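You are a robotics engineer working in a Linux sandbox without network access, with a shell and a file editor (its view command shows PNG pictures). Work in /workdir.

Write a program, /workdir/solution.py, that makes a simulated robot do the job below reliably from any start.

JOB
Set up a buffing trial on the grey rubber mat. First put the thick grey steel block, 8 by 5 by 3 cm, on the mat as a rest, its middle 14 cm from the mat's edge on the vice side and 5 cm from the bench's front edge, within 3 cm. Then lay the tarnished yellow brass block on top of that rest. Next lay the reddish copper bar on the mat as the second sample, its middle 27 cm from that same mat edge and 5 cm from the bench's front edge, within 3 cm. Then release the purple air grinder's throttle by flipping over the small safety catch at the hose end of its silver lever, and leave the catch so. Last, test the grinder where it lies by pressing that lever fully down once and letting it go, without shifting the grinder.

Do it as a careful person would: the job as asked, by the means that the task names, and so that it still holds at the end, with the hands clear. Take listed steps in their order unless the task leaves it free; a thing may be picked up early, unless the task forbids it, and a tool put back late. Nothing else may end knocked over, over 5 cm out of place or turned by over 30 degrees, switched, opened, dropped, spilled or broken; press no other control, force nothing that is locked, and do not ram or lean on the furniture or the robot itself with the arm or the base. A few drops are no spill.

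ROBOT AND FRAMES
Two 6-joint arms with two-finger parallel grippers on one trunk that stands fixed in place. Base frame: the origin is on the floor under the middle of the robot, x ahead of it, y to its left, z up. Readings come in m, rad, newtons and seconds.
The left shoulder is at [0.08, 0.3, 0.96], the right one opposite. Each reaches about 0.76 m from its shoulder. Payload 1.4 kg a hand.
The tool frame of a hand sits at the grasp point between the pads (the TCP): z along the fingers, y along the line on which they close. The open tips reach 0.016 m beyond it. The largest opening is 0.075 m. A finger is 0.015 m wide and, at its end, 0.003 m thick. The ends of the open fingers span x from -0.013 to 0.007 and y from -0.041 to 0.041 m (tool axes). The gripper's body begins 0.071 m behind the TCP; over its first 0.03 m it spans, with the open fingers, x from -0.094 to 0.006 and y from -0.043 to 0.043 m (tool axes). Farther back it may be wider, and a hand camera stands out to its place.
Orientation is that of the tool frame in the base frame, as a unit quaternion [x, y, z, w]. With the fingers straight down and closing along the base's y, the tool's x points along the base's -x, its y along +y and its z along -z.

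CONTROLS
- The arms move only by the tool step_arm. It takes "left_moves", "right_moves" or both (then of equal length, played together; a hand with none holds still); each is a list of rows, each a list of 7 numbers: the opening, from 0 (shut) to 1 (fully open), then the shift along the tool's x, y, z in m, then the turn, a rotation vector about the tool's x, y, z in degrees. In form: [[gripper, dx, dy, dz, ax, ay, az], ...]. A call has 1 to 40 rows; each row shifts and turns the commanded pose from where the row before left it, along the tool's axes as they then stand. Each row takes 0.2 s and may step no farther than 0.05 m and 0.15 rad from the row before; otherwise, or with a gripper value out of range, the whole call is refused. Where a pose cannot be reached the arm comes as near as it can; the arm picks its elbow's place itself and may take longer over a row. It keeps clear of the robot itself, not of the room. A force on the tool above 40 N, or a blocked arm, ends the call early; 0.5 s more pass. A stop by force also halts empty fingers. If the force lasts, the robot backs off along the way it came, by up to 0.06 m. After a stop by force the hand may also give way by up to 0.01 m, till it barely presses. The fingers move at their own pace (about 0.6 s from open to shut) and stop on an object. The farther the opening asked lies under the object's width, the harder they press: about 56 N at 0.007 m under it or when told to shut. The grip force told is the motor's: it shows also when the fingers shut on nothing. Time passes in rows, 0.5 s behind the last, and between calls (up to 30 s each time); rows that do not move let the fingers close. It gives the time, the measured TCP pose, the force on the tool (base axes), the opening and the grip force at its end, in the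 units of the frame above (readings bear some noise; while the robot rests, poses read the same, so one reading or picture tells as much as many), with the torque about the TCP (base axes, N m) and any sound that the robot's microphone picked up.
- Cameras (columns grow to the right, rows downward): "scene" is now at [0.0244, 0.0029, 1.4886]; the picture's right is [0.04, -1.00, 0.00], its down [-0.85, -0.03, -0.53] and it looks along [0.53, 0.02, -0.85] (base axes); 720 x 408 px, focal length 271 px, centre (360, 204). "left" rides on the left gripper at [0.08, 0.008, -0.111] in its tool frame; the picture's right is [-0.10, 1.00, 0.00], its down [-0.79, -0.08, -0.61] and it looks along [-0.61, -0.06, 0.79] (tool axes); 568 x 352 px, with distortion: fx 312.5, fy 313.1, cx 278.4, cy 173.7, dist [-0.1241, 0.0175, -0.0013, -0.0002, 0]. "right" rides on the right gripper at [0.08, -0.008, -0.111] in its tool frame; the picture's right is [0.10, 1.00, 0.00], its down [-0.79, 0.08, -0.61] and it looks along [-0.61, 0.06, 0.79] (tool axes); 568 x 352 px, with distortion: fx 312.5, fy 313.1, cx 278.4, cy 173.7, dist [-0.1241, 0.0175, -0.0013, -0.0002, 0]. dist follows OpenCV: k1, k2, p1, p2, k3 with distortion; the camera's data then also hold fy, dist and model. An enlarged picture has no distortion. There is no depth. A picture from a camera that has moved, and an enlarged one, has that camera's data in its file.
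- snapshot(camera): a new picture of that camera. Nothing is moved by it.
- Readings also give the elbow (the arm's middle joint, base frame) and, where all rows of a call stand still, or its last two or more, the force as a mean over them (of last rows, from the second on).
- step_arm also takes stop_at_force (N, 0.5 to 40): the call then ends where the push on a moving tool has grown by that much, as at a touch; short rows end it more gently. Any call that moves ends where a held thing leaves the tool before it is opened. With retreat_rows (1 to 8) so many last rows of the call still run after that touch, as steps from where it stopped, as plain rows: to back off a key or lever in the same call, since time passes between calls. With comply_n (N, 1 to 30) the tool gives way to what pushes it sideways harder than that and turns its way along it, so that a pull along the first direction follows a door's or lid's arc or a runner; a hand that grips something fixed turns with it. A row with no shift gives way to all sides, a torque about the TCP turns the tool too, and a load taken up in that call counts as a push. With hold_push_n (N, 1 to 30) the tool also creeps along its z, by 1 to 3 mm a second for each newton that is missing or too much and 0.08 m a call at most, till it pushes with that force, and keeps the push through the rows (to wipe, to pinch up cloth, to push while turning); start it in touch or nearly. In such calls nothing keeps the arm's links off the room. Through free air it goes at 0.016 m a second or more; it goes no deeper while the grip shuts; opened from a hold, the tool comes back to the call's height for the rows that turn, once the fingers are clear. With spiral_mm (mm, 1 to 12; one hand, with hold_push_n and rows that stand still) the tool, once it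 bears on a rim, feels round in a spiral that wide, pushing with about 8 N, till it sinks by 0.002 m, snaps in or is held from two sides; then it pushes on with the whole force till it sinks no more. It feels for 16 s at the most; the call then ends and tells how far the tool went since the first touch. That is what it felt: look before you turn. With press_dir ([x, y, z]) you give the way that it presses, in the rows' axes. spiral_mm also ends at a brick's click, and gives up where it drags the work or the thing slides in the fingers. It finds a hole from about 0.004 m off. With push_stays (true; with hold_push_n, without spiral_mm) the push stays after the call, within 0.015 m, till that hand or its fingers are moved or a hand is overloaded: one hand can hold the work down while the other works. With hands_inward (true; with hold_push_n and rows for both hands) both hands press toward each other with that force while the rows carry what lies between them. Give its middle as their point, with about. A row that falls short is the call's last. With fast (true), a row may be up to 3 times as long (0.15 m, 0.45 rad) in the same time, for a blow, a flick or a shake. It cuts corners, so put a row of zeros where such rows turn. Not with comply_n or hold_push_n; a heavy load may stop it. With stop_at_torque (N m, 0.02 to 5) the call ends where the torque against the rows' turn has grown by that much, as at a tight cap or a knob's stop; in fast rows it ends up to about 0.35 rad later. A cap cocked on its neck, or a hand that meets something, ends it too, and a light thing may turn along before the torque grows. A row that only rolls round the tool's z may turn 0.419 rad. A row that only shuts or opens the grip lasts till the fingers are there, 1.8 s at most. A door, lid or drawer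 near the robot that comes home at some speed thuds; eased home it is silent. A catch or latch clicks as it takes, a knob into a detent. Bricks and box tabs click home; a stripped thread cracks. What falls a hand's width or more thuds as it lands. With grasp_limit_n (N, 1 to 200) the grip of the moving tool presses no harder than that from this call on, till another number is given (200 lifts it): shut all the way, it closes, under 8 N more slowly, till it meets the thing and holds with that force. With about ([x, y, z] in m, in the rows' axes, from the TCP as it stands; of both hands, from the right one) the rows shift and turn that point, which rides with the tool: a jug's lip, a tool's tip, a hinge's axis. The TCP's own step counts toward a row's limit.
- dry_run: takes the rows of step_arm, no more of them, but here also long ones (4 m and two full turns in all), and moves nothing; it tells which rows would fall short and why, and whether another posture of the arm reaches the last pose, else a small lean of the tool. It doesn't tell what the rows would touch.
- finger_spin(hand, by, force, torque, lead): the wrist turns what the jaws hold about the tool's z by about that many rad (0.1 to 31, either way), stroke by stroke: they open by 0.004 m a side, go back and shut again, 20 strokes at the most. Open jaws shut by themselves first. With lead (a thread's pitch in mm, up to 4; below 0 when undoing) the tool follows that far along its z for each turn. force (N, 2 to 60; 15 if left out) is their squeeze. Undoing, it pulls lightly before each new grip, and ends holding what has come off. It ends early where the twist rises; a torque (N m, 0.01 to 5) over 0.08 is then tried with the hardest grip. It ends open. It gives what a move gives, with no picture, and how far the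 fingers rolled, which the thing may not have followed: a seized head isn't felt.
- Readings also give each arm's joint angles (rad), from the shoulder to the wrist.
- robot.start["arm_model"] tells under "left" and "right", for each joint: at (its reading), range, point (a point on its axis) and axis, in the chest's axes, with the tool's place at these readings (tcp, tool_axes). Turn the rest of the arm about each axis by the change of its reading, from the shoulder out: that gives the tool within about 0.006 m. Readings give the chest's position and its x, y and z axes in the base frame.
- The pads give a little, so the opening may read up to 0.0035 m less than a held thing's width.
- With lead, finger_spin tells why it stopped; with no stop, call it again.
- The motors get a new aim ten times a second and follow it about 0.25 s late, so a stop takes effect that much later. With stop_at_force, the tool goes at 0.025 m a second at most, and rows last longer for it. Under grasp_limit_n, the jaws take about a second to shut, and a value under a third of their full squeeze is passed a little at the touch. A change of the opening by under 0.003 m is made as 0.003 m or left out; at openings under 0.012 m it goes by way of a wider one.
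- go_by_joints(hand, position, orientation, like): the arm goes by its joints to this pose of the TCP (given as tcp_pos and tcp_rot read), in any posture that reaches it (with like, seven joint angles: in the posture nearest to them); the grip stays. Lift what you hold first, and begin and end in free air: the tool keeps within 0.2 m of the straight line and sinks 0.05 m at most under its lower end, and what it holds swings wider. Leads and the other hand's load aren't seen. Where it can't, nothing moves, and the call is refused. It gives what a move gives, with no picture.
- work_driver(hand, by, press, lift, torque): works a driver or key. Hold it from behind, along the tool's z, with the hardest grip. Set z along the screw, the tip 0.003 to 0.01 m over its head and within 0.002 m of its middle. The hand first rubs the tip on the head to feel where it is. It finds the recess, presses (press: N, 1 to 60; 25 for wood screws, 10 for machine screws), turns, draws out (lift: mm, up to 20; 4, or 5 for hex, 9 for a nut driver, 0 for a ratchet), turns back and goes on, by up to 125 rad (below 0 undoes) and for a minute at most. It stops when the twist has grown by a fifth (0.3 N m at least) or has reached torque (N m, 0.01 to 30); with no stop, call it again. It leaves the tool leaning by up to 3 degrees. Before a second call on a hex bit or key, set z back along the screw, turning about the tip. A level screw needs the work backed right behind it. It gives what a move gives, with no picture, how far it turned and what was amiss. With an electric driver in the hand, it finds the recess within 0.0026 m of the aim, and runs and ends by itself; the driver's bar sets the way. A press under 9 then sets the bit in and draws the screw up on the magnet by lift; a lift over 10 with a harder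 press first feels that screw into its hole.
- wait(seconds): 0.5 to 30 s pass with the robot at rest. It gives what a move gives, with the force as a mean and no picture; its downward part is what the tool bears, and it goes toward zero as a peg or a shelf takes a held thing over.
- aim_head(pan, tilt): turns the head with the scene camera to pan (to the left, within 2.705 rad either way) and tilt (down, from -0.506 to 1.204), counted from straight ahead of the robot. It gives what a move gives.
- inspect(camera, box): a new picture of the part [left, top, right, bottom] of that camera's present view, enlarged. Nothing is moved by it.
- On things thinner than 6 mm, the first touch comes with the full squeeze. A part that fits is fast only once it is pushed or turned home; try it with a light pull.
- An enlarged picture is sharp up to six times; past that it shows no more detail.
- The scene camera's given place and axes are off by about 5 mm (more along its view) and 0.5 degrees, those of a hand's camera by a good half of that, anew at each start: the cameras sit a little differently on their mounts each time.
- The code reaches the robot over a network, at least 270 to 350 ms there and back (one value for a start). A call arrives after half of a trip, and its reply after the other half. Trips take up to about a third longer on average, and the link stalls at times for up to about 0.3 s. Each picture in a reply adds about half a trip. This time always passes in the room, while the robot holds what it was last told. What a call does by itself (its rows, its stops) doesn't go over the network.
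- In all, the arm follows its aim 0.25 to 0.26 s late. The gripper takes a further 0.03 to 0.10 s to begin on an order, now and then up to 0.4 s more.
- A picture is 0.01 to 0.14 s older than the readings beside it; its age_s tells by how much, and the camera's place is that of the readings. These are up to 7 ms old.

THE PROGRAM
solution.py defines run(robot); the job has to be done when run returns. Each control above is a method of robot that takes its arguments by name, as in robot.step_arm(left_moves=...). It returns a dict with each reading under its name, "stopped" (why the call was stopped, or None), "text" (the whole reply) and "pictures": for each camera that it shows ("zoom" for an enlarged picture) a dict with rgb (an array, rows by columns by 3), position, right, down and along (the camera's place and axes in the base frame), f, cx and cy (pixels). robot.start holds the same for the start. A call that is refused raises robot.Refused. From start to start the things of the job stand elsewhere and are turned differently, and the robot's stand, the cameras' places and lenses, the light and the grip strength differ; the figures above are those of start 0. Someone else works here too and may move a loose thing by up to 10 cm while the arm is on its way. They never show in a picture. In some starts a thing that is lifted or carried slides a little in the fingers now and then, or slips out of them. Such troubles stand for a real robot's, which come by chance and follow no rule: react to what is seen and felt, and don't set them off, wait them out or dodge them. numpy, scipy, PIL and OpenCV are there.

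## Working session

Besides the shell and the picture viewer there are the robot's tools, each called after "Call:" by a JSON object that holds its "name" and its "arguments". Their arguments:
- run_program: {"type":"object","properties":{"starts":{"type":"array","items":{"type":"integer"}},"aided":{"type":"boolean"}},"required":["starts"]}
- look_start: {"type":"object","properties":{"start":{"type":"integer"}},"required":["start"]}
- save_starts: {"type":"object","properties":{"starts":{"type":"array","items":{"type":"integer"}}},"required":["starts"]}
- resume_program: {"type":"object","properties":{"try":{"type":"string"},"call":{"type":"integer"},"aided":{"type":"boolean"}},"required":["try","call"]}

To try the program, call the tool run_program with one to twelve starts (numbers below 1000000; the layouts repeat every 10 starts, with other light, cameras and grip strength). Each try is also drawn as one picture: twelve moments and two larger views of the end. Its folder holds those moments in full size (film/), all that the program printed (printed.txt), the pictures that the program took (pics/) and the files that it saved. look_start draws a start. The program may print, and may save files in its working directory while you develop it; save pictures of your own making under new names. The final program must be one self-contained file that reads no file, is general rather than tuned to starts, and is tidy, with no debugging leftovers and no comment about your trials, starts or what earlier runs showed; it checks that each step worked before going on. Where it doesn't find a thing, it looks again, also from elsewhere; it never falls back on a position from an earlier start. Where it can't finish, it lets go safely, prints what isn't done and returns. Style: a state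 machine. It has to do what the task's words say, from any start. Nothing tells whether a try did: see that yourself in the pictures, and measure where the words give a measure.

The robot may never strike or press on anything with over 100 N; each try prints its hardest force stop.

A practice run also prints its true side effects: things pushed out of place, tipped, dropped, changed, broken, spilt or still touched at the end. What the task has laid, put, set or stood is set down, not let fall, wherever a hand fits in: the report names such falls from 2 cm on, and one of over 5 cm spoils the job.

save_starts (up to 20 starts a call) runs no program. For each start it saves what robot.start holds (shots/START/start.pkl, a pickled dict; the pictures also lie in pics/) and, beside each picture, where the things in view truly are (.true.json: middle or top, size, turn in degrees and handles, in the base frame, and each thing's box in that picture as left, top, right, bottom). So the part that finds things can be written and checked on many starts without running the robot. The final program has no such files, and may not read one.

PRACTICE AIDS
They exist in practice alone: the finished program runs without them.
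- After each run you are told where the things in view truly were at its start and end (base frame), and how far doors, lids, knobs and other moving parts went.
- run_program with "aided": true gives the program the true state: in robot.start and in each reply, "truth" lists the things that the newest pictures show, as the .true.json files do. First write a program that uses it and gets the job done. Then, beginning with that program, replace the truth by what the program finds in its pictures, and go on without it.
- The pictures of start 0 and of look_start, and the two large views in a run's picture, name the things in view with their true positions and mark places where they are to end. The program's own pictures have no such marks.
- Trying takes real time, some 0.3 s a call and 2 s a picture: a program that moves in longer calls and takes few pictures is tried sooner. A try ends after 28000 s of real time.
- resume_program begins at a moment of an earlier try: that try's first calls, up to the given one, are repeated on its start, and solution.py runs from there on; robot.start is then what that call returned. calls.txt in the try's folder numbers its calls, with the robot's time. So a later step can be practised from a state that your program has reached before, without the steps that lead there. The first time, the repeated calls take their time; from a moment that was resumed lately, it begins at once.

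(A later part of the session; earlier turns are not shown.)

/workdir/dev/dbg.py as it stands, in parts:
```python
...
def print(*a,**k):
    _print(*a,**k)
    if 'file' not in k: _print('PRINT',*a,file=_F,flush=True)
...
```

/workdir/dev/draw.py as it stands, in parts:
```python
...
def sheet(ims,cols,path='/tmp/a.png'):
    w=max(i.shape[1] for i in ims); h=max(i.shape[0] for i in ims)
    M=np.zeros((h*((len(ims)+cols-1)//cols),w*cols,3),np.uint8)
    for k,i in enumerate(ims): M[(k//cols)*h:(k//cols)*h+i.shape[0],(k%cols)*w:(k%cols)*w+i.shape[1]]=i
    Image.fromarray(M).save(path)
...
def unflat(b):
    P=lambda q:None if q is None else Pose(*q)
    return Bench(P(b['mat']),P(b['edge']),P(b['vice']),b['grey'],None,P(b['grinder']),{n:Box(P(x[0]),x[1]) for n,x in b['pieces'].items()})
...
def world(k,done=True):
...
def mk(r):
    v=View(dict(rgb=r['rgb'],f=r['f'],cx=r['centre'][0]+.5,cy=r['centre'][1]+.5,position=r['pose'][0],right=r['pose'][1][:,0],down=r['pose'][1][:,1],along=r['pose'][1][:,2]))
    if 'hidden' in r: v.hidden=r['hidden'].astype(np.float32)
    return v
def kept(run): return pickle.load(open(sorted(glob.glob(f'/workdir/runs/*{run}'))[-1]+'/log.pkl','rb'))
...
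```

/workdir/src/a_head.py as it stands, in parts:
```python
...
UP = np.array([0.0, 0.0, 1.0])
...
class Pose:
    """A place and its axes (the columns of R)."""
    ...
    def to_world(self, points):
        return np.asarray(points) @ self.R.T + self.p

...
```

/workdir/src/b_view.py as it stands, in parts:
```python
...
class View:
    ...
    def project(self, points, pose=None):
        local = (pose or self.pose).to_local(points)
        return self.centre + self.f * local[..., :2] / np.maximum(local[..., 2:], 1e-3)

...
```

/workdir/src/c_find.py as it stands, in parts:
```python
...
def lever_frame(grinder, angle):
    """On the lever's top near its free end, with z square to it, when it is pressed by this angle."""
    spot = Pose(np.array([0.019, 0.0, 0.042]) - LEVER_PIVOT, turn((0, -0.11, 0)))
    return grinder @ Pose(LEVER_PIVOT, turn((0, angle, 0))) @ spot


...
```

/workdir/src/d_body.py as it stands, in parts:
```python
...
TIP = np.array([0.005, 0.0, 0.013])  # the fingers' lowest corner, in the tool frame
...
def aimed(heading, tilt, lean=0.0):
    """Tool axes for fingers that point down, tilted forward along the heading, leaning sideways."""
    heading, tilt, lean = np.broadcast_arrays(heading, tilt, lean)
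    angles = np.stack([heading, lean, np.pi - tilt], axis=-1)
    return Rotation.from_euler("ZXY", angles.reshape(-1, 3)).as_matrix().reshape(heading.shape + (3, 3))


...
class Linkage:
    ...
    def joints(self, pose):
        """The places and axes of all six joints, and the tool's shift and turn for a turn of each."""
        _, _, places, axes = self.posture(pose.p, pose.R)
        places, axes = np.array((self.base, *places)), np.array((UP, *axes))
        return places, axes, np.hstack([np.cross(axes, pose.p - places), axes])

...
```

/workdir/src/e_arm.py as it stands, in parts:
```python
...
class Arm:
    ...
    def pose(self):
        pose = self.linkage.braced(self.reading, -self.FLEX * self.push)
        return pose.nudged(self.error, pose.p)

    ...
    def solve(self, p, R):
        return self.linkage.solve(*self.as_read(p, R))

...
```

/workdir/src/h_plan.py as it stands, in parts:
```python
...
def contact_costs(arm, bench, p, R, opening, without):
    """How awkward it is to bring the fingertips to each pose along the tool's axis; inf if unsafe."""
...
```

```bash
cd /workdir; cat dev/lib.py dev/dbg.py; echo ------; sed -n '/^def experiment/,$p' /tmp/exp.py; cat dev/py.sh dev/build.sh
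```

```text
def shot(arm,tag):
    v=hand_view(arm); keep(tag,dict(rgb=v.rgb,f=v.f,centre=v.centre,pose=(v.pose.p,v.pose.R),hand=(arm.pose.p,arm.pose.R),hidden=v.hidden>0.5)); _save(v.rgb,tag)
def headshot(job,tag):
    v=job.head.zoom(job.bench.grinder.to_world([(-0.2,0,0),(0.1,0,0)])); _save(v.rgb,tag,False); keep(tag,dict(rgb=v.rgb,f=v.f,centre=v.centre,pose=(v.pose.p,v.pose.R),bench=_flat(job.bench)))
def state(arm,g):
    T={x['name']:x for x in arm.reply.get('truth') or []}
    txt=[l for l in arm.reply['text'].split('\n') if not l.startswith(('left_','right_','clock','chest','head','left joints','right joints','pictures','stops so'))]
    c=T.get('throttle safety catch',{}); d=T.get('air die grinder',{}).get('centre',(0,0,0)); _T.setdefault('g0',d)
    say('   tip',g.to_local(arm.tip)*1000,'push',g.R.T@arm.push,'catch',c.get('now'),'lever',T.get('throttle lever',{}).get('now'),'g',(np.array(d)-_T['g0'])@g.R*1000,'roll',round(np.degrees(np.arcsin(c.get('axis',(0,0,0))[2]))),*txt)
def sight(job,focus):
    if not match_hand(job.arm,hand_view(job.arm),job.bench,focus): raise Setback('no match')
def come(job,contact,opening,rise):
    b,arm=job.bench,job.arm; g=b.grinder
    arm.set_opening(FULL_OPENING)
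    job.travel(plan_lookout(arm,b,g.to_world((-0.03,0.04,0)),contact)); sight(job,g.p)
    arm.set_opening(opening)
    job.travel(standing_off(contact,0.015).moved((rise+0.01)*UP))
    arm.close_in(contact.moved(rise*UP)); sight(job,contact.p); state(arm,g)
    arm.settle(contact.moved(rise*UP)); state(arm,g)
def pinch(job,arms,lean=-14,stops=(15,30,45,55,60,64,68)):
    b=job.bench; g=b.grinder
    H=np.radians(np.arange(-110,-69,5)); leans=np.radians((lean+4,20,53))
    arm,grasp=plan_touch(b,arms,[catch_frame(g,l) for l in leans],np.array([0,-0.003,0.009]),H,((H+np.pi/2)/0.15)**2,0.02)
    job.arm=arm; say('PINCH',arm.side,Rotation.from_matrix(grasp.R).as_euler('ZXY',degrees=True))
    start=catch_frame(g,leans[0])@grasp
    come(job,start,0.02,0.02)
    arm.close_in(start); 
    for k in range(4):
        sight(job,start.p); state(arm,g)
        if np.linalg.norm(arm.pose.p-start.p)<0.002: break
        arm.close_in(start,0.8)
    arm.set_opening(0); state(arm,g); say('w',arm.width,arm.reply[arm.side+'_finger_force']); shot(arm,'c1')
    pivot=catch_frame(g,0).p+arm.pose.p-start.p-arm.error[:3]; base=Pose(arm.reading.p,arm.aim.R)
    done=0
    for phi in stops:
        arm.play([base.nudged(np.r_[0,0,0,g.R[:,1]*a],pivot) for a in np.radians(np.linspace(done,phi,1+int(np.ceil((phi-done)/2.5)))[1:])]); done=phi
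        say(phi,'w',arm.width,arm.reply[arm.side+'_finger_force'],np.degrees(turn_vector(arm.pose.R@start.R.T)@g.R)); state(arm,g)
        if phi==30: shot(arm,'c')
        if 'click' in arm.heard: break
    shot(arm,'cend')
    arm.set_opening(0.012); state(arm,g)
    out=catch_frame(g,leans[0]+np.radians(done)).R[:,2]
    arm.close_in(arm.pose.moved(0.024*out),step=0.003); state(arm,g); arm.close_in(arm.pose.moved(0.02*UP)); state(arm,g); arm.follow([standing_off(arm.pose,0.04).moved(0.01*UP)],0.012); state(arm,g); shot(arm,'after')
def press(job,arms,want=-0.3,opening=0.005):
    b=job.bench; g=b.grinder
    H=np.radians(np.arange(-150,1,5)); frames=[lever_frame(g,a) for a in (0,LEVER_TRAVEL)]
    arm,grasp=plan_touch(b,arms,frames,np.zeros(3),H,((H-want)/0.3)**2,opening)
    job.arm=arm; say('PRESS',arm.side,Rotation.from_matrix(grasp.R).as_euler('ZXY',degrees=True))
    start=frames[0]@grasp
    come(job,start,opening,0.008); sight(job,start.p); arm.settle(start.moved(0.006*UP))
    arm.close_in(start,step=0.003); state(arm,g)
    g=righted(g); F0=lever_frame(g,0); dz=np.zeros(3)
    def stroke(angles,forces):
        fr=[lever_frame(g,a) for a in angles]
        aims=[(f@grasp).moved(dz) for f in fr]
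        ok=arm.play([Pose(*arm.as_read(a.p,a.R)) for a in aims],np.array([-f.R[:,2]*n for f,n in zip(fr,forces)]))
        if not ok: raise Setback('stopped')
    stroke([0,0],[0.7,1.5]); h0=F0.to_local(arm.tip)[2]; dz=h0*F0.R[:,2]; state(arm,g); shot(arm,'p0')
    f=1.5; ang=0; goal=99
    while f<min(12,goal):
        f2=min(f+1.5,12,goal); stroke([ang,ang],[(f+f2)/2,f2]); f=f2
        t=F0.to_local(arm.tip); ang=float(np.clip((h0-t[2])/(0.094+t[0]),0,LEVER_TRAVEL))
        goal=1.5+1.15*f*2.6/(1+9.2*ang) if ang>0.02 and ang<0.15 or goal==99 else goal
        if ang<=0.02: goal=99
        say('  f',f,'ang',round(np.degrees((h0-t[2])/(0.094+t[0])),1),'goal',round(goal,1),end=''); state(arm,g)
    if goal>f:
        goal=min(goal,30); n=int((goal-f)/1.5)+2
        fs=np.linspace(f,goal,n)[1:]; an=np.clip((fs/f*(1+9.2*ang)-1)/9.2,0,LEVER_TRAVEL)
        stroke(np.r_[an,an[-1],an[-1],an[::-1],ang],np.r_[fs,goal,goal,fs[::-1],f-2]); f-=2; say('PEAK',goal,end=''); state(arm,g)
    stroke(np.linspace(ang,0,8)**2/max(ang,1e-6),np.linspace(f,0,8)); state(arm,g)
    arm.close_in(arm.pose.moved(0.02*UP)); state(arm,g); shot(arm,'pend')
    arm.follow([standing_off(arm.pose,0.03).moved(0.02*UP)],0.012)
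def relook(job,tag):
    b=job.bench; g=b.grinder
    job.travel(job.arm.parked()); job.arm.matched=False
    b.overview=job.head.overview(b.mat); g2=job.head.find_grinder(b); say('MOVED',rolled(g,0).to_local(g2.p)*1000,np.degrees(g2.yaw-g.yaw),'roll',np.degrees(np.arctan2(g2.R[2,1],g2.R[2,2]))); b.grinder=g2
    headshot(job,tag)


# ======== development harness ========
import pickle as _pk, sys as _sys, time as _time, traceback as _tb
from PIL import Image as _Im
np.set_printoptions(precision=1, suppress=True, linewidth=250)
_F=open('log.txt','w'); LOG=[]; _N=[0]; _T={}
def say(*a,**k): print(*a,file=_F,flush=True,**k)
def keep(tag, r):
    LOG.append((tag, r)); return r
def _draw(view, lines, pose=None, col=(0,255,0), im=None):
    if im is None:
        im=view.rgb.copy(); m=view.hidden>0.5; im[m]=(im[m]*0.7+np.array([0,0,60])).astype(np.uint8)
    if len(lines):
      for e in view.project(np.array(lines),pose):
        if np.abs(e).max()<1e4: cv2.line(im,tuple((e[0]*16).astype(int)),tuple((e[1]*16).astype(int)),col,1,cv2.LINE_AA,4)
    return im
def _save(im,tag,flip=True):
    _N[0]+=1; _Im.fromarray(im[::-1,::-1] if flip else im).save(f'd{_N[0]:02d}_{tag}.png'); return f'd{_N[0]:02d}'
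def _wrap(owner,name,after):
    g=globals(); f=g[name] if owner is None else getattr(owner,name)
    def w(*a,**k):
        t=_time.time(); r=f(*a,**k); after(r,_time.time()-t,*a,**k); return r
    w.__name__=name
    if owner is None: g[name]=w
    else: setattr(owner,name,w)
_take=Arm.take
def _tk(self,reply): _take(self,reply); self.reply=reply
Arm.take=_tk
def _play(r,t,arm,cmds,*a,**k):
    fr=_sys._getframe(2); names=[]
    while fr and len(names)<2:
        if fr.f_code.co_name not in('w','<lambda>'): names.append(fr.f_code.co_name)
        fr=fr.f_back
    rp=arm.reply
    txt=[l for l in rp['text'].split('\n') if not l.startswith(('left_','right_','clock','chest','head','left joints','right joints','pictures','stopped'))]
    tr=''
    for x in rp.get('truth') or []:
        if x['name']==_T.get('watch') and 'centre' in x: tr=f"T{np.array(x['centre'])*1000}"
    say(f" t{rp['clock']:5.1f} {arm.side[0]} {'<'.join(names)[:22]} n{len(cmds)} p{arm.pose.p*1000} lag{(arm.reading.p-cmds[-1].p)*1000}{np.degrees(turn_vector(arm.reading.R@cmds[-1].R.T))} F{arm.force} w{arm.width*1000:.1f}",rp['stopped'] or '', *txt,tr)
_wrap(Arm,'play',_play)
import copy as _cp
_mh=match_hand
def match_hand(arm,view,bench,focus,without=(),**k):
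    keep('match',dict(rgb=view.rgb,f=view.f,centre=view.centre,pose=(view.pose.p,view.pose.R),hidden=view.hidden>0.5,reading=(arm.reading.p,arm.reading.R),error=arm.error,matched=arm.matched,focus=focus,without=without,bench=_flat(bench),side=arm.side,mount=arm.mount,width=arm.width))
    before=view.pose; t=_time.time(); r=_mh(arm,view,bench,focus,without,**k)
    L,w=bench.landmarks(view.pose.p,without); ok=(view.pose.to_local(L)[...,2]>0.04).all(axis=1); L,w=L[ok],w[ok]
    n=_save(_draw(view,L,im=_draw(view,L,before,(255,0,0))),'match')
    say(f"MATCH {n} {r} firm {edge_support(view,L,w)[0]:.2f} err {arm.error[:3]*1000}{np.degrees(arm.error[3:])} {_time.time()-t:.1f}s"); return r
def _flat(b):
    P=lambda q:None if q is None else (q.p,q.R)
    return dict(mat=P(b.mat),edge=P(b.edge),vice=P(b.vice),grinder=P(b.grinder),grey=b.grey,pieces={n:(P(x.pose),x.size) for n,x in b.pieces.items()})
def _refind(r,t,view,bench,name):
    k=bench.pieces[name]
    say('REFIND',name,None if r is None else ((r.pose.p-k.pose.p)*1000,round(np.degrees(r.pose.yaw-k.pose.yaw),1),round(fit_piece(view,name,r,bench.grey_in(view),(2,2))[1],2)))
_wrap(None,'refind_piece',_refind)
def _load(r,t,arm,view,load):
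    cam=arm.pose.inverse()@view.pose
    n=_save(_draw(view,r.edges(cam.p)[0],cam,im=_draw(view,load.edges(cam.p)[0],cam,(255,0,0))),'load')
    say('LOAD',n,(arm.pose.R@(r.pose.p-load.pose.p))*1000,np.degrees(turn_vector(r.pose.R@load.pose.R.T)),round(edge_support(view,*r.edges(cam.p),cam)[0],2))
_wrap(None,'refind_load',_load)
_hp=hand_picture
def hand_picture(arm,*a,**k):
    r=_hp(arm,*a,**k); _T['pic']=r; return r
def _mount(r,t,arm):
    v,cam=_T['pic']; n=_save(_draw(v,finger_outline(arm.width),cam.moved(arm.mount)),'mount'); say('MOUNT',n,arm.side,r,arm.mount*1000)
_wrap(None,'calibrate_mount',_mount)
def _survey(r,t,head,b):
    v=b.overview; L=b.landmarks(v.pose.p)[0]; n=_save(_draw(v,np.concatenate([L,b.vice.to_world(vice_outline(None)[0])])),'survey',False)
    say('SURVEY',n,f'{t:.0f}s','edge',b.edge.p*1000,round(np.degrees(b.edge.yaw),1),'vice',b.edge.to_local(b.vice.p)*1000,'grinder',b.grinder and (b.edge.to_local(b.grinder.p)*1000,round(np.degrees(b.grinder.yaw),1)),*[f"{k}{b.edge.to_local(x.pose.p)*1000}{np.degrees(wrap(x.pose.yaw,np.pi)):.0f}" for k,x in b.pieces.items()])
_wrap(Head,'survey',_survey)
def _plan(m,t,b,arms,name,*a):
    _T['watch']={'steel':'rough steel block','brass':'tarnished brass block','copper':'tarnished copper bar'}[name]
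    say('PLAN',name,m.grip.arm.side,'q',m.grip.quarter,'tilt',round(np.degrees(m.grip.tilt)),'lean',round(np.degrees(m.lean)),'to',b.edge.to_local(m.target.pose.p)*1000,round(np.degrees(m.target.pose.yaw)),f'{t:.0f}s')
_wrap(None,'plan_move',_plan)
_print=print
def print(*a,**k):
    _print(*a,**k)
    if 'file' not in k: _print('PRINT',*a,file=_F,flush=True)
_run=run
def run(robot):
    try: globals().get('experiment',_run)(robot)
    except Exception: say(_tb.format_exc()); _print('EXCEPTION',_tb.format_exc()[-300:])
    finally: _pk.dump(LOG, open('log.pkl','wb'))
------
def experiment(robot):
    job=Job(robot); job.begin(); job.head.survey(job.bench); b=job.bench; g=b.grinder
    headshot(job,'upright')
    pinch(job,job.arms,-14,(30,55,60,64,68)); relook(job,'flipped')
    press(job,job.arms)
    relook(job,'end')
#!/bin/bash
# usage: py.sh script.py [args]
cd /workdir; s=$1; shift
cat src/*.py dev/draw.py $s > /tmp/_run_$$.py; python /tmp/_run_$$.py "$@"
#!/bin/bash
cd /workdir; cat src/*.py dev/dbg.py "$@" > solution.py; python -m py_compile solution.py && rm -rf __pycache__
```

```bash
cd /workdir; grep -v "^ t" runs/021_start20/log.txt | cut -c1-200 | head -50; ls runs/021_start20
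```

```text
MOUNT d01 left True [-0.7 -1.8  0.3]
MOUNT d02 right True [-1.7  2.4 -1.6]
SURVEY d03 22s edge [399.3 118.7 880. ] -0.9 vice [  2.4 320.6  -0. ] grinder (array([158.8, -89.2,  29. ]), np.float64(77.0)) steel[ 53.3 112.4  15. ]-54 brass[206.1 104.1  10. ]-59 copper[107.5 192.
PINCH left [-90.   0. 133.]
MATCH d05 True firm 0.95 err [-2.1  8.2 -2. ][1.4 1.1 0.4] 1.2s
MATCH d06 True firm 0.96 err [-3.1  5.9 -5.5][1.6 0.7 0.4] 1.1s
   tip [-64.   -1.4  47.9] push [0. 0. 0.] catch -0.0 lever -0.0 g [0. 0. 0.] roll 0
   tip [-63.7  -3.3  55.8] push [0. 0. 0.] catch -0.0 lever -0.0 g [0. 0. 0.] roll 0
MATCH d07 True firm 0.96 err [-2.8  5.9 -6.7][1.6 0.6 0.4] 1.3s
   tip [-62.6  -3.7  34.5] push [0. 0. 0.] catch -0.0 lever -0.0 g [0. 0. 0.] roll 0
   tip [-60.6  -3.3  34.7] push [0. 0. 0.] catch 4.0 lever -0.0 g [ 0. -0.  1.] roll 0
w 0.0022 55.6
30 w 0.0022 56.2 [-0.8 30.3  0.4]
   tip [-56.6  -3.1  35.4] push [0. 0. 0.] catch 34.6 lever -0.0 g [ 0. -0.  1.] roll 0
55 w 0.0022 56.1 [-0.7 54.9  0.5]
   tip [-53.7  -1.2  32.8] push [0. 0. 0.] catch 59.7 lever -0.0 g [ 0. -0.  1.] roll 1
60 w 0.0022 56.2 [-0.5 60.4  0.8]
   tip [-52.8  -0.8  32.8] push [0. 0. 0.] catch 65.0 lever -0.0 g [ 0. -0.  1.] roll 1 heard: click
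   tip [-55.8  -1.5  35.7] push [0. 0. 0.] catch 63.8 lever -0.0 g [ 0.2 -1.   1. ] roll 1
   tip [-46.9   5.5  37.5] push [0. 0. 0.] catch 62.5 lever -0.0 g [7.1 4.7 1.1] roll -3
   tip [-43.5  10.7  43.1] push [0. 0. 0.] catch 54.0 lever -0.0 g [10.3  8.5  4.1] roll -9
   tip [-22.6  38.7  70.1] push [0. 0. 0.] catch 51.8 lever -0.0 g [11.6 11.9  1.2] roll -12
MOVED [11.9 10.   0. ] -3.5780360212819957 roll -12.499999999999998
PRESS right [-20.   0. 137.]
MATCH d13 True firm 0.93 err [ 2.1 -5.5 -0.7][-1.7  0.5  0.9] 1.4s
MATCH d14 True firm 0.93 err [ 4.5 -5.1 -7.7][-2.   0.1  0.6] 1.4s
   tip [20.4 -4.5 46. ] push [0. 0. 0.] catch 51.8 lever -0.0 g [11.1 11.2  3.5] roll -10
   tip [19.4 -1.6 48.4] push [0. 0. 0.] catch 51.8 lever -0.0 g [10.8 12.1  3.7] roll -11
MATCH d15 True firm 0.93 err [ 4.4 -5.  -8.4][-2.1  0.   0.5] 1.4s
   tip [19.   0.3 44.5] push [0. 0. 0.] catch 51.8 lever -0.0 g [10.8 12.1  3.7] roll -11
   tip [18.4  0.3 42.8] push [ 0.2 -0.  -1.5] catch 51.9 lever -0.0 g [10.5 10.4  1. ] roll -7
  f 3.0 ang -0.2 goal 99   tip [18.2 -0.1 43.2] push [ 0.3 -0.  -3. ] catch 51.9 lever -0.0 g [10.5 10.4  1. ] roll -7
  f 4.5 ang -0.2 goal 99   tip [18.2  0.1 43.1] push [ 0.5  0.  -4.5] catch 52.0 lever -0.0 g [11.4 10.7  1. ] roll -8
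  f 6.0 ang 1.4 goal 16.2   tip [18.6  0.1 40.6] push [ 0.7 -0.  -6. ] catch 52.0 lever 1.5 g [11.4 10.7  1. ] roll -8
  f 7.5 ang 2.9 goal 16.9   tip [20.   2.6 38.2] push [ 0.6 -0.  -7.5] catch 52.1 lever 3.0 g [11.1 11.7  1. ] roll -10
  f 9.0 ang 5.8 goal 15.5   tip [20.3  7.8 33.5] push [ 0.5 -0.  -9. ] catch 52.1 lever 5.3 g [11.2 14.8  1. ] roll -17
  f 10.5 ang 11.8 goal 15.5   tip [19.6 18.3 23.8] push [  0.1  -0.  -10.5] catch 52.1 lever 9.0 g [11.2 22.1  0. ] roll -33 heard: click
  f 12.0 ang 34.2 goal 15.5   tip [12.9 58.2 -7.3] push [ -0.8  -0.  -12. ] catch 52.1 lever -0.0 g [10.  46.8 -4. ] roll -79 heard: thud
PEAK 15.474655056570056   tip [11.5 58.  -9.2] push [ -0.6   0.  -10. ] catch 52.2 lever -0.0 g [10.  46.8 -4. ] roll -79
   tip [10.6 11.4 11. ] push [0. 0. 0.] catch 52.3 lever -0.0 g [ 5.2 14.1 -2. ] roll -63
   tip [ 3.8 10.9 19.6] push [0. 0. 0.] catch 52.3 lever -0.0 g [-1.  17.4  4. ] roll -56
MOVED [-14.2  -4.1  -0. ] -21.093491269859324 roll 8.5
calls.txt
d01_mount.png
d02_mount.png
d03_survey.png
d04_upright.png
d05_match.png
d06_match.png
d07_match.png
d08_c1.png
d09_c.png
d10_cend.png
d11_after.png
d12_flipped.png
d13_match.png
d14_match.png
d15_match.png
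d16_p0.png
d17_pend.png
d18_end.png
film
film.png
log.pkl
log.txt
pics
printed.txt
solution.py
```

View /workdir/start0/pics/000_scene.png

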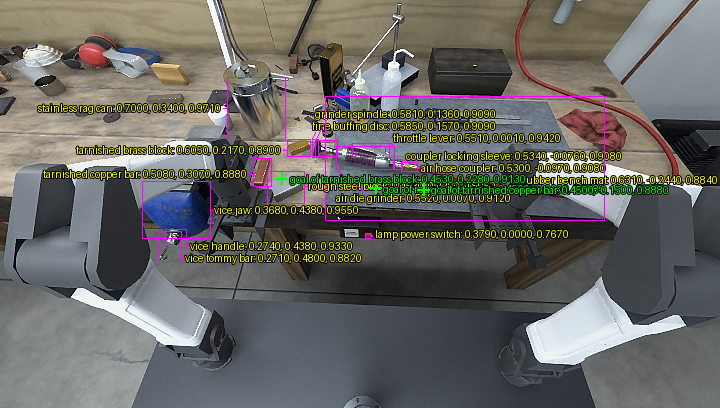

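```bash
cd /workdir; cat dev/pics.py; python dev/pics.py 021_start20 2 8 10 11 12; grep "^ t" runs/021_start20/log.txt | sed -n 14,34p | cut -c1-220
```

```text
import sys,glob
from PIL import Image, ImageDraw
run=sorted(glob.glob('/workdir/runs/*'+sys.argv[1]))[-1]; cols=int(sys.argv[2])
ims=[]
for k in sys.argv[3:]:
    for f in sorted(glob.glob(f'{run}/d{int(k):02d}_*.png' if k.isdigit() else f'{run}/{k}')):
        i=Image.open(f).convert('RGB'); ImageDraw.Draw(i).text((4,4),f.split('/')[-1],fill=(255,255,0)); ims.append(i)
w=min(i.width for i in ims); ims=[i.resize((w,i.height*w//i.width),Image.LANCZOS) if i.width!=w else i for i in ims]; h=max(i.height for i in ims)
M=Image.new('RGB',(w*cols,h*((len(ims)+cols-1)//cols)))
for k,i in enumerate(ims): M.paste(i,((k%cols)*w,(k//cols)*h))
M.save('/tmp/a.png')
 t 55.7 l set_opening<pinch n1 p[539.1 -33.4 956. ] lag[ 0.2  2.6 -1.9][0.3 0.1 0.2] F[ 4.2 -4.6  1.1] w2.2  
 t 59.9 l pinch<experiment n12 p[541.2 -23.1 956.1] lag[-0.4 -0.5  1.1][-0.1 -0.1 -0.4] F[ 8.8 -6.1  1.9] w2.2  
 t 63.5 l pinch<experiment n10 p[541.1 -15.5 950.6] lag[-2.3 -0.6  0.6][ 0.3 -0.2 -0.7] F[0.  0.2 2.7] w2.2  
 t 64.8 l pinch<experiment n2 p[541.1 -13.8 949.7] lag[-2.6 -0.1  1.1][-0.1  0.  -0.7] F[ 2.1 -0.8  3.5] w2.2  heard: click 
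 t 66.7 l set_opening<pinch n1 p[541.1 -16.7 952.5] lag[-2.6 -3.   3.9][-0.9 -0.2 -1. ] F[-1.2 -0.1  3.3] w12.1  
 t 69.2 l close_in<pinch n8 p[536.8  -6.5 954.5] lag[-10.9 -10.7  -9.6][-0.1  1.7 -2.5] F[ 1.3 -4.5 -3.9] w12.1  
 t 71.1 l close_in<pinch n5 p[532.7  -2.2 960.4] lag[-15.   -6.4 -23.7][ 1.1  4.1 -2.2] F[-1.3 -2.4 -6.9] w12.3  
 t 72.9 l follow<pinch n5 p[509.8  24.6 987. ] lag[-0.4 -0.1 -2.6][-0.2  0.2  0.1] F[ 7.1 -4.  -1. ] w12.3  
 t 79.2 l follow<travel n20 p[ 179.2  472.4 1059.8] lag[-1.1  0.5 -0.3][-0.2 -0.1  0.2] F[-1.8 -3.3 -6.3] w12.3  
 t 84.4 r set_opening<come n1 p[ 180.9 -473.7 1061.4] lag[ 0.5 -1.6  1.3][-0.4 -0.3 -0.1] F[-2.1  1.1 -1.6] w75.0  
 t 90.6 r follow<travel n24 p[ 460.7  -32.6 1015.8] lag[-0.7  0.7  0.4][ 0.1 -0.1  0.1] F[-9.1 -6.3 -5.4] w75.0  
 t 94.0 r set_opening<come n1 p[ 462.6  -37.7 1015.4] lag[-0.9  1.1  0.7][ 0.2 -0.1  0.2] F[-2.1 -0.8 -1.1] w5.5  
 t 96.1 r follow<travel n5 p[530.7  48.4 986.5] lag[-1.2  0.2 -2. ][ 0.   0.5 -0. ] F[1.4 0.  1.2] w5.5  
 t 98.0 r close_in<come n5 p[541.6  56.9 973.4] lag[0.1 0.2 1.7][ 0.2  0.1 -0.1] F[-4.  -4.1 -0.5] w5.5  
 t101.0 r close_in<settle n1 p[540.8  57.5 965.8] lag[-0.1  0.7 -1.5][-0.   0.4 -0.1] F[ 0.4 -0.1 -2.3] w5.5  
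 t102.1 r close_in<settle n1 p[540.6  57.3 968.2] lag[ 0.   1.  -2.1][-0.3  0.4 -0.1] F[ 0.8 -0.4 -2.1] w5.5  
 t105.3 r close_in<press n2 p[539.6  57.  964. ] lag[-0.7  1.1  0.2][0.1 0.2 0.3] F[5.  4.5 1.6] w5.5  
 t106.9 r stroke<press n2 p[555.5  51.8 964.1] lag[-0.7 -0.6  0.2][-0.   0.3 -0. ] F[-12.1  -8.1  -1. ] w5.5  
 t109.0 r stroke<press n2 p[555.9  51.5 964.5] lag[-0.4 -1.  -1. ][-0.   0.6 -0.1] F[-5.7 -3.9  2.2] w5.5  
 t110.2 r stroke<press n2 p[555.7  51.5 964.4] lag[-0.8 -1.1 -1.7][ 0.   0.9 -0.1] F[-5.1 -3.1  2.7] w5.5  
 t111.5 r stroke<press n2 p[555.8  51.9 961.9] lag[-0.9 -0.9 -4.9][ 0.1  1.  -0.1] F[-7.4 -5.6  3.4] w5.5  
```

View /tmp/a.png

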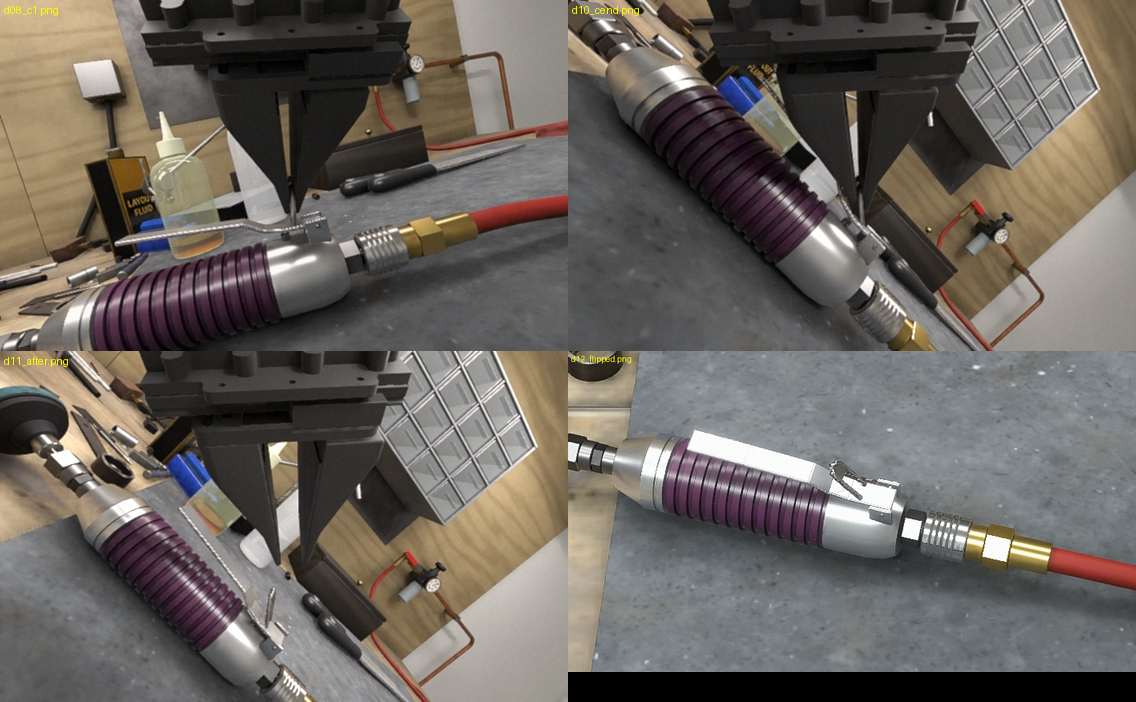

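```bash
cd /workdir; grep -H "^PRESS\|^TOUCH\|^LEVER" runs/01[2-9]*/log.txt runs/02*/log.txt | cut -c1-120; cat dev/draw.py | head -70
```

```text
runs/018_start2/log.txt:PRESS left [-90.   0. 133.]
runs/019_start2/log.txt:PRESS right [-25.  -0. 125.]
runs/019_start5/log.txt:PRESS right [-30.   0. 125.]
runs/021_start20/log.txt:PRESS right [-20.   0. 137.]
runs/021_start23/log.txt:PRESS right [-25.   0. 123.]
runs/021_start5/log.txt:PRESS right [-30.   0. 119.]
import pickle, json, time, sys
from PIL import Image
np.set_printoptions(precision=4, suppress=True, linewidth=200)
def draw(view, lines, pose=None, col=(0,255,0), im=None, k=2):
    if im is None: im=cv2.resize(view.rgb,None,fx=k,fy=k,interpolation=cv2.INTER_CUBIC)
    for e in view.project(np.array(lines),pose):
        e=((e+0.5)*k-0.5)*16
        if np.abs(e).max()<1e6: cv2.line(im,tuple(e[0].astype(int)),tuple(e[1].astype(int)),col,1,cv2.LINE_AA,4)
    return im
def sheet(ims,cols,path='/tmp/a.png'):
    w=max(i.shape[1] for i in ims); h=max(i.shape[0] for i in ims)
    M=np.zeros((h*((len(ims)+cols-1)//cols),w*cols,3),np.uint8)
    for k,i in enumerate(ims): M[(k//cols)*h:(k//cols)*h+i.shape[0],(k%cols)*w:(k%cols)*w+i.shape[1]]=i
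    Image.fromarray(M).save(path)
NAMES={'steel':'rough steel block','brass':'tarnished brass block','copper':'tarnished copper bar'}
def true_box(truth,name):
    t=[t for t in truth if t['name']==NAMES[name]]
    if not t: return None
    t=t[0]
    return Box(Pose(np.array(t['centre']),yawed(np.radians(t['yaw']))),np.array(t['size']))
import glob, os
def load_pic(path):
    d=json.load(open(path[:-4]+'.json')); d['rgb']=np.array(Image.open(path).convert('RGB')); return d
def layout(k):
    T={}
    for kk in (k%10,k%10+10):
        for c in ['scene','left','right']:
            for t in json.load(open(f'/workdir/shots/{kk}/pics/000_{c}.true.json'))['things']:
                if 'centre' in t: T.setdefault(t['name'],t)
    return list(T.values())
def stand(k):
    m=[t for t in layout(k) if t['name']=='rubber bench mat'][0]['centre']
    return np.array([m[0]-0.631,m[1]+0.244,0])
class FakeArm:
    pose=Arm.pose
def unflat(b):
    P=lambda q:None if q is None else Pose(*q)
    return Bench(P(b['mat']),P(b['edge']),P(b['vice']),b['grey'],None,P(b['grinder']),{n:Box(P(x[0]),x[1]) for n,x in b['pieces'].items()})
def matches(run):
    out=[]
    for tag,m in pickle.load(open(sorted(glob.glob(f'/workdir/runs/*{run}'))[-1]+'/log.pkl','rb')):
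        if tag!='match': continue
        p,R=m['pose']; v=View(dict(rgb=m['rgb'],f=m['f'],cx=m['centre'][0]+.5,cy=m['centre'][1]+.5,position=p,right=R[:,0],down=R[:,1],along=R[:,2])); v.hidden=m['hidden'].astype(np.float32)
        a=FakeArm(); a.reading=Pose(*m['reading']); a.error=m['error']; a.matched=m['matched']; a.side=m['side']; a.mount=m['mount']; a.width=m['width']
        out.append((a,v,unflat(m['bench']),m['focus'],m['without']))
    return out
class FakeRobot: pass
def world(k,done=True):
    rb=FakeRobot(); rb.start=pickle.load(open(f'/workdir/shots/{k}/start.pkl','rb')); o=stand(k)
    arms=[Arm(rb,s) for s in ('left','right')]
    P=lambda x,y,z,a: flat_pose(x+o[0],y+o[1],z,np.radians(a))
    b=Bench(P(.4047,.116,MAT_Z,-1),P(.4,.116,BENCH_Z,0),P(.4,.438,BENCH_Z,0),USUAL_GREY,None,P(.557,.026,AXIS_Z,78),{n:true_box(layout(k),n) for n in SIZES})
    if done:
        for n in SIZES:
            for it in range(3):
                b.pieces[n]=plan_move(b,arms,n).target
                if b.in_place(n): break
    return b,arms
def mk(r):
    v=View(dict(rgb=r['rgb'],f=r['f'],cx=r['centre'][0]+.5,cy=r['centre'][1]+.5,position=r['pose'][0],right=r['pose'][1][:,0],down=r['pose'][1][:,1],along=r['pose'][1][:,2]))
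    if 'hidden' in r: v.hidden=r['hidden'].astype(np.float32)
    return v
def kept(run): return pickle.load(open(sorted(glob.glob(f'/workdir/runs/*{run}'))[-1]+'/log.pkl','rb'))
def roll_of(g): return round(np.degrees(np.arctan2(g.R[2,1],g.R[2,2])),1)
```

```bash
cd /workdir; grep -v "^ t" runs/018_start2/log.txt | sed -n '/^PRESS/,$p' | cut -c1-170 | head -24
cat > /tmp/k.py <<'E'
def stiffness(arm,pose,F):
    places,axes,_=arm.linkage.joints(pose); tip=pose.to_world(TIP)
    J=np.cross(axes,tip-places)  # 6x3
    H=np.zeros((6,6)); f=F*UP
    for i in range(6):
        for j in range(i,6):
            H[i,j]=H[j,i]=f@np.cross(axes[i],J[j])
    return np.linalg.inv(J.T@np.linalg.inv(np.diag(arm.linkage.STIFFNESS)-H)@J)
for k in (0,2,1,5):
    b,arms=world(k); g=b.grinder; F=lever_frame(g,0.1)
    print('layout',k)
    for arm,Hs in ((arms[0],(-130,-115,-105,-90,-75)),(arms[1],(-30,-45,-60,-75,-90))):
        for h in Hs:
            row=[]
            for t in (35,43,51,59,67,75):
                R=aimed(g.yaw+np.radians(h),np.radians(t)); p=F.p-R@TIP
                c=contact_costs(arm,b,p[None],R[None],0.005,('grinder',))[0]; sp=arm.solve(p,R)[0]
                if not np.isfinite(c): row.append('        -      '); continue
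                K=g.R.T@stiffness(arm,Pose(p,R),15)@g.R; C=np.linalg.inv(K)
                row.append(f'{K[1,1]:5.0f} s{sp*1000:3.0f} c{min(c,99):3.0f}')
            print(arm.side[0],f'{h:4d}',' | '.join(row))
E
dev/py.sh /tmp/k.py
```

```text
PRESS left [-90.   0. 133.]
MATCH d15 True firm 0.88 err [-3.1  5.  -7.1][-1.   0.9 -0.3] 1.6s
MATCH d16 True firm 0.74 err [-8.8  6.  -1.4][-0.6  1.  -0.4] 1.1s
   tip [15.3  5.  55.3] push [0. 0. 0.] catch 63.9 lever -0.0 g [-0.8  7.   1. ] roll -13
   tip [15.1 -0.3 49.3] push [0. 0. 0.] catch 63.9 lever -0.0 g [-0.8  7.   1. ] roll -13
   tip [16.1  0.6 38.9] push [0. 0. 0.] catch 64.0 lever -0.0 g [-1.1  8.   1. ] roll -13
   tip [16.2 -0.4 38.6] push [ 0.  0. -1.] catch 64.1 lever -0.0 g [-0.1  8.2  1. ] roll -14
   tip [16.1 -0.2 38.6] push [ 0.   0.  -1.9] catch 64.1 lever -0.0 g [-0.1  8.2  1. ] roll -14
   tip [17.6  6.1 31.6] push [ 0.   0.  -2.8] catch 64.2 lever -0.0 g [-0.4 13.3  0. ] roll -25
   tip [17.4  3.4 23.2] push [ 0.   0.  -2.7] catch 64.2 lever -0.0 g [-0.9 15.3  0. ] roll -30
   tip [16.8 -4.7 17.4] push [ 0.   0.  -2.4] catch 64.3 lever -0.0 g [-0.9 15.3  0. ] roll -32
   tip [15.6 -6.3 17.2] push [ 0.   0.  -2.5] catch 64.3 lever -0.0 g [-0.6 14.3  0. ] roll -29
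   tip [14.  -2.4 19. ] push [ 0.   0.  -3.4] catch 64.3 lever -0.0 g [-0.2 16.5  0. ] roll -35
   tip [13.8 -0.5 19.5] push [ 0.   0.  -4.3] catch 64.4 lever -0.0 g [-0.7 18.4  0. ] roll -38
   tip [13.5  1.2 20.7] push [ 0.   0.  -5.2] catch 64.4 lever -0.0 g [-0.9 19.4  0. ] roll -41
   tip [13.   1.6 20.2] push [ 0.   0.  -6.1] catch 64.5 lever -0.0 g [-0.9 19.4  0. ] roll -41
   tip [13.1 -2.3 18.9] push [ 0.   0.  -6.9] catch 64.5 lever -0.0 g [-0.4 17.5  0. ] roll -35
   tip [13.  -2.9 19. ] push [ 0.   0.  -7.6] catch 64.5 lever -0.0 g [-1.1 16.2  0. ] roll -33
   tip [13.  -1.  19.1] push [ 0.   0.  -8.5] catch 64.6 lever -0.0 g [-0.4 17.5  0. ] roll -35
   tip [12.9 -0.9 18.8] push [ 0.   0.  -9.4] catch 64.6 lever -0.0 g [-0.4 17.5  0. ] roll -35
Traceback (most recent call last):
  File "solution.py", line 1599, in run
    try: globals().get('experiment',_run)(robot)
         ~~~~~~~~~~~~~~~~~~~~~~~~~~~~~~~~^^^^^^^
layout 0
l -130   165 s 18 c  1 |   224 s 51 c  0 |   312 s 83 c  0 |   442 s115 c  0 |   622 s144 c  0 |         -      
l -115   187 s 27 c  1 |   266 s 62 c  0 |   391 s 97 c  0 |   594 s131 c  0 |   914 s162 c  0 |         -      
l -105   196 s 28 c  0 |   282 s 64 c  0 |   422 s100 c  0 |   652 s134 c  0 |  1027 s165 c  0 |         -      
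l  -90   197 s 25 c  1 |   283 s 60 c  0 |   417 s 94 c  0 |   627 s127 c  0 |   948 s158 c  0 |         -      
l  -75   185 s 14 c  2 |   257 s 45 c  0 |   361 s 77 c  0 |   508 s107 c  0 |   701 s136 c  0 |         -      
r  -30         -       |   161 s 18 c  1 |   206 s 52 c  0 |   278 s 85 c  7 |         -       |         -      
r  -45         -       |   190 s 22 c  1 |   256 s 57 c  0 |         -       |         -       |         -      
r  -60         -       |   208 s 16 c  2 |   283 s 50 c  0 |   399 s 82 c  6 |         -       |         -      
r  -75         -       |         -       |   278 s 31 c  0 |   373 s 61 c  0 |   495 s 89 c  0 |         -      
r  -90         -       |         -       |         -       |   320 s 27 c  1 |   396 s 52 c  0 |         -      
layout 2
l -130         -       |   210 s  8 c  3 |   288 s 40 c  0 |   402 s 70 c  0 |   561 s 99 c  0 |         -      
l -115         -       |   248 s 20 c  1 |   360 s 55 c  0 |   541 s 88 c  0 |   832 s118 c  0 |         -      
l -105         -       |   263 s 23 c  1 |   390 s 58 c  0 |   599 s 92 c  0 |   952 s122 c  0 |         -      
l  -90         -       |   265 s 20 c  1 |   389 s 54 c  0 |   587 s 87 c  0 |   903 s117 c  0 |         -      
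l  -75         -       |   243 s  7 c  3 |   340 s 39 c  0 |   481 s 69 c  0 |   674 s 98 c  1 |         -      
r  -30         -       |         -       |   197 s 12 c  3 |   266 s 44 c  6 |         -       |         -      
r  -45         -       |         -       |   244 s 18 c  2 |         -       |         -       |         -      
r  -60         -       |         -       |   269 s 13 c  2 |   384 s 45 c  4 |         -       |         -      
r  -75         -       |         -       |         -       |   359 s 26 c  1 |   487 s 54 c  1 |         -      
r  -90         -       |         -       |         -       |         -       |   384 s 20 c  1 |         -      
layout 1
l -130         -       |         -       |   286 s 24 c  1 |   405 s 56 c  0 |   582 s 84 c  0 |         -      
l -115         -       |         -       |   350 s 36 c  0 |   529 s 69 c  0 |   829 s 99 c  0 |         -      
l -105         -       |         -       |   371 s 38 c  0 |   569 s 71 c  0 |   907 s101 c  0 |         -      
l  -90         -       |         -       |   362 s 31 c  0 |   535 s 63 c  0 |   807 s 92 c  0 |         -      
l  -75         -       |         -       |   313 s 12 c  2 |   432 s 42 c  0 |   589 s 69 c  1 |         -      
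r  -30         -       |         -       |   205 s 32 c  0 |   276 s 63 c  9 |         -       |         -      
r  -45         -       |   191 s  6 c  4 |   262 s 41 c  0 |         -       |         -       |         -      
r  -60         -       |         -       |   296 s 39 c  0 |         -       |         -       |         -      
r  -75         -       |         -       |   296 s 25 c  1 |   411 s 56 c  0 |   573 s 85 c  1 |         -      
r  -90         -       |         -       |         -       |   350 s 28 c  0 |   448 s 54 c  0 |         -      
layout 5
l -130         -       |         -       |         -       |         -       |   552 s 22 c  1 |         -      
l -115         -       |         -       |         -       |         -       |   767 s 35 c  0 |         -      
l -105         -       |         -       |         -       |   502 s  6 c  4 |   819 s 35 c  0 |         -      
l  -90         -       |         -       |         -       |         -       |   706 s 25 c  1 |         -      
l  -75         -       |         -       |         -       |         -       |         -       |         -      
r  -30         -       |         -       |         -       |   267 s 33 c  9 |         -       |         -      
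r  -45         -       |         -       |   260 s 16 c  2 |         -       |         -       |         -      
r  -60         -       |         -       |   302 s 19 c  2 |         -       |         -       |         -      
r  -75         -       |         -       |   307 s 10 c  3 |   442 s 42 c  0 |   648 s 70 c  0 |         -      
r  -90         -       |         -       |         -       |   378 s 18 c  1 |   503 s 45 c  0 |         -      
```

```bash
cd /workdir; cat > /tmp/k.py <<'E'
ims=[]
for run in ('019_start2','019_start5','021_start20','021_start23'):
    row=[]
    for tag,r in kept(run):
        if 'bench' in r and tag!='match':
            v=mk(r); g=unflat(r['bench']).grinder
            c=v.project(g.to_world((-0.055,0,0.035))).astype(int)
            im=cv2.resize(v.rgb[c[1]-40:c[1]+40,c[0]-50:c[0]+50],None,fx=2.8,fy=2.8,interpolation=cv2.INTER_CUBIC)
            cv2.putText(im,tag,(3,14),0,0.5,(255,255,0)); row.append(im)
    ims+=(row+[row[0]*0]*4)[:4]
sheet(ims,4)
E
dev/py.sh /tmp/k.py
```

```text
Traceback (most recent call last):
  File "/tmp/_run_4269.py", line 1624, in <module>
    if 'bench' in r and tag!='match':
       ^^^^^^^^^^^^
TypeError: argument of type 'float' is not iterable
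```

View /tmp/a.png

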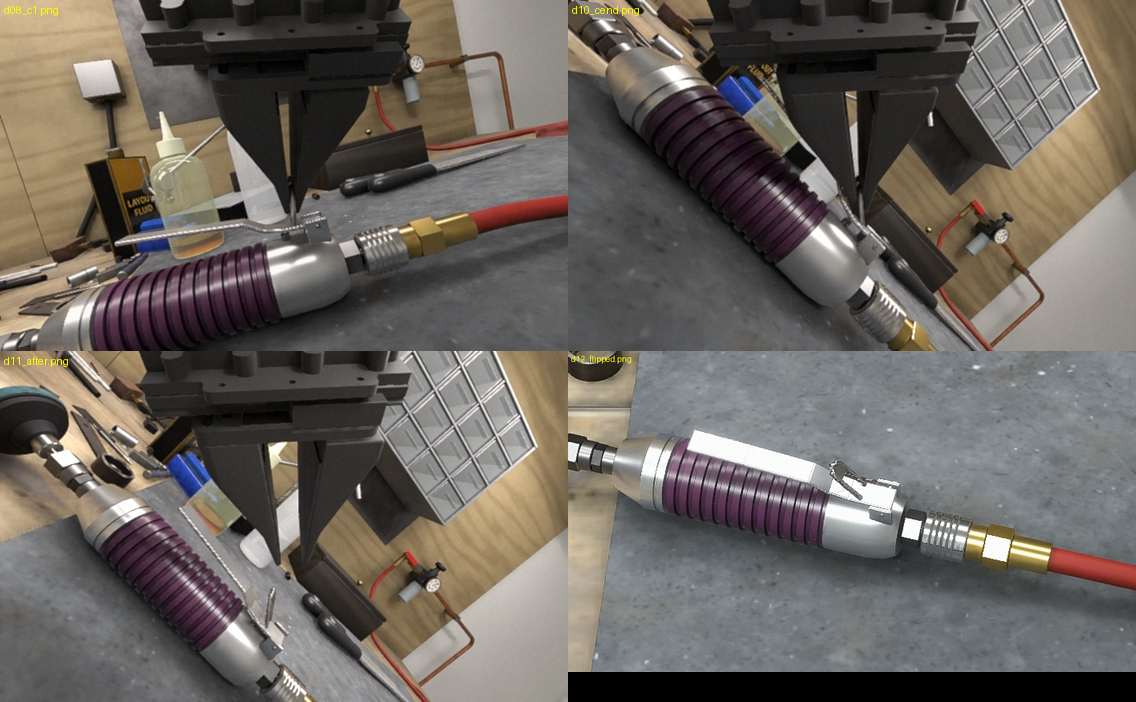

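```bash
cd /workdir; sed -i "s/if 'bench' in r and/if isinstance(r,dict) and 'bench' in r and/" /tmp/k.py; dev/py.sh /tmp/k.py
```

```text
(no output)
```

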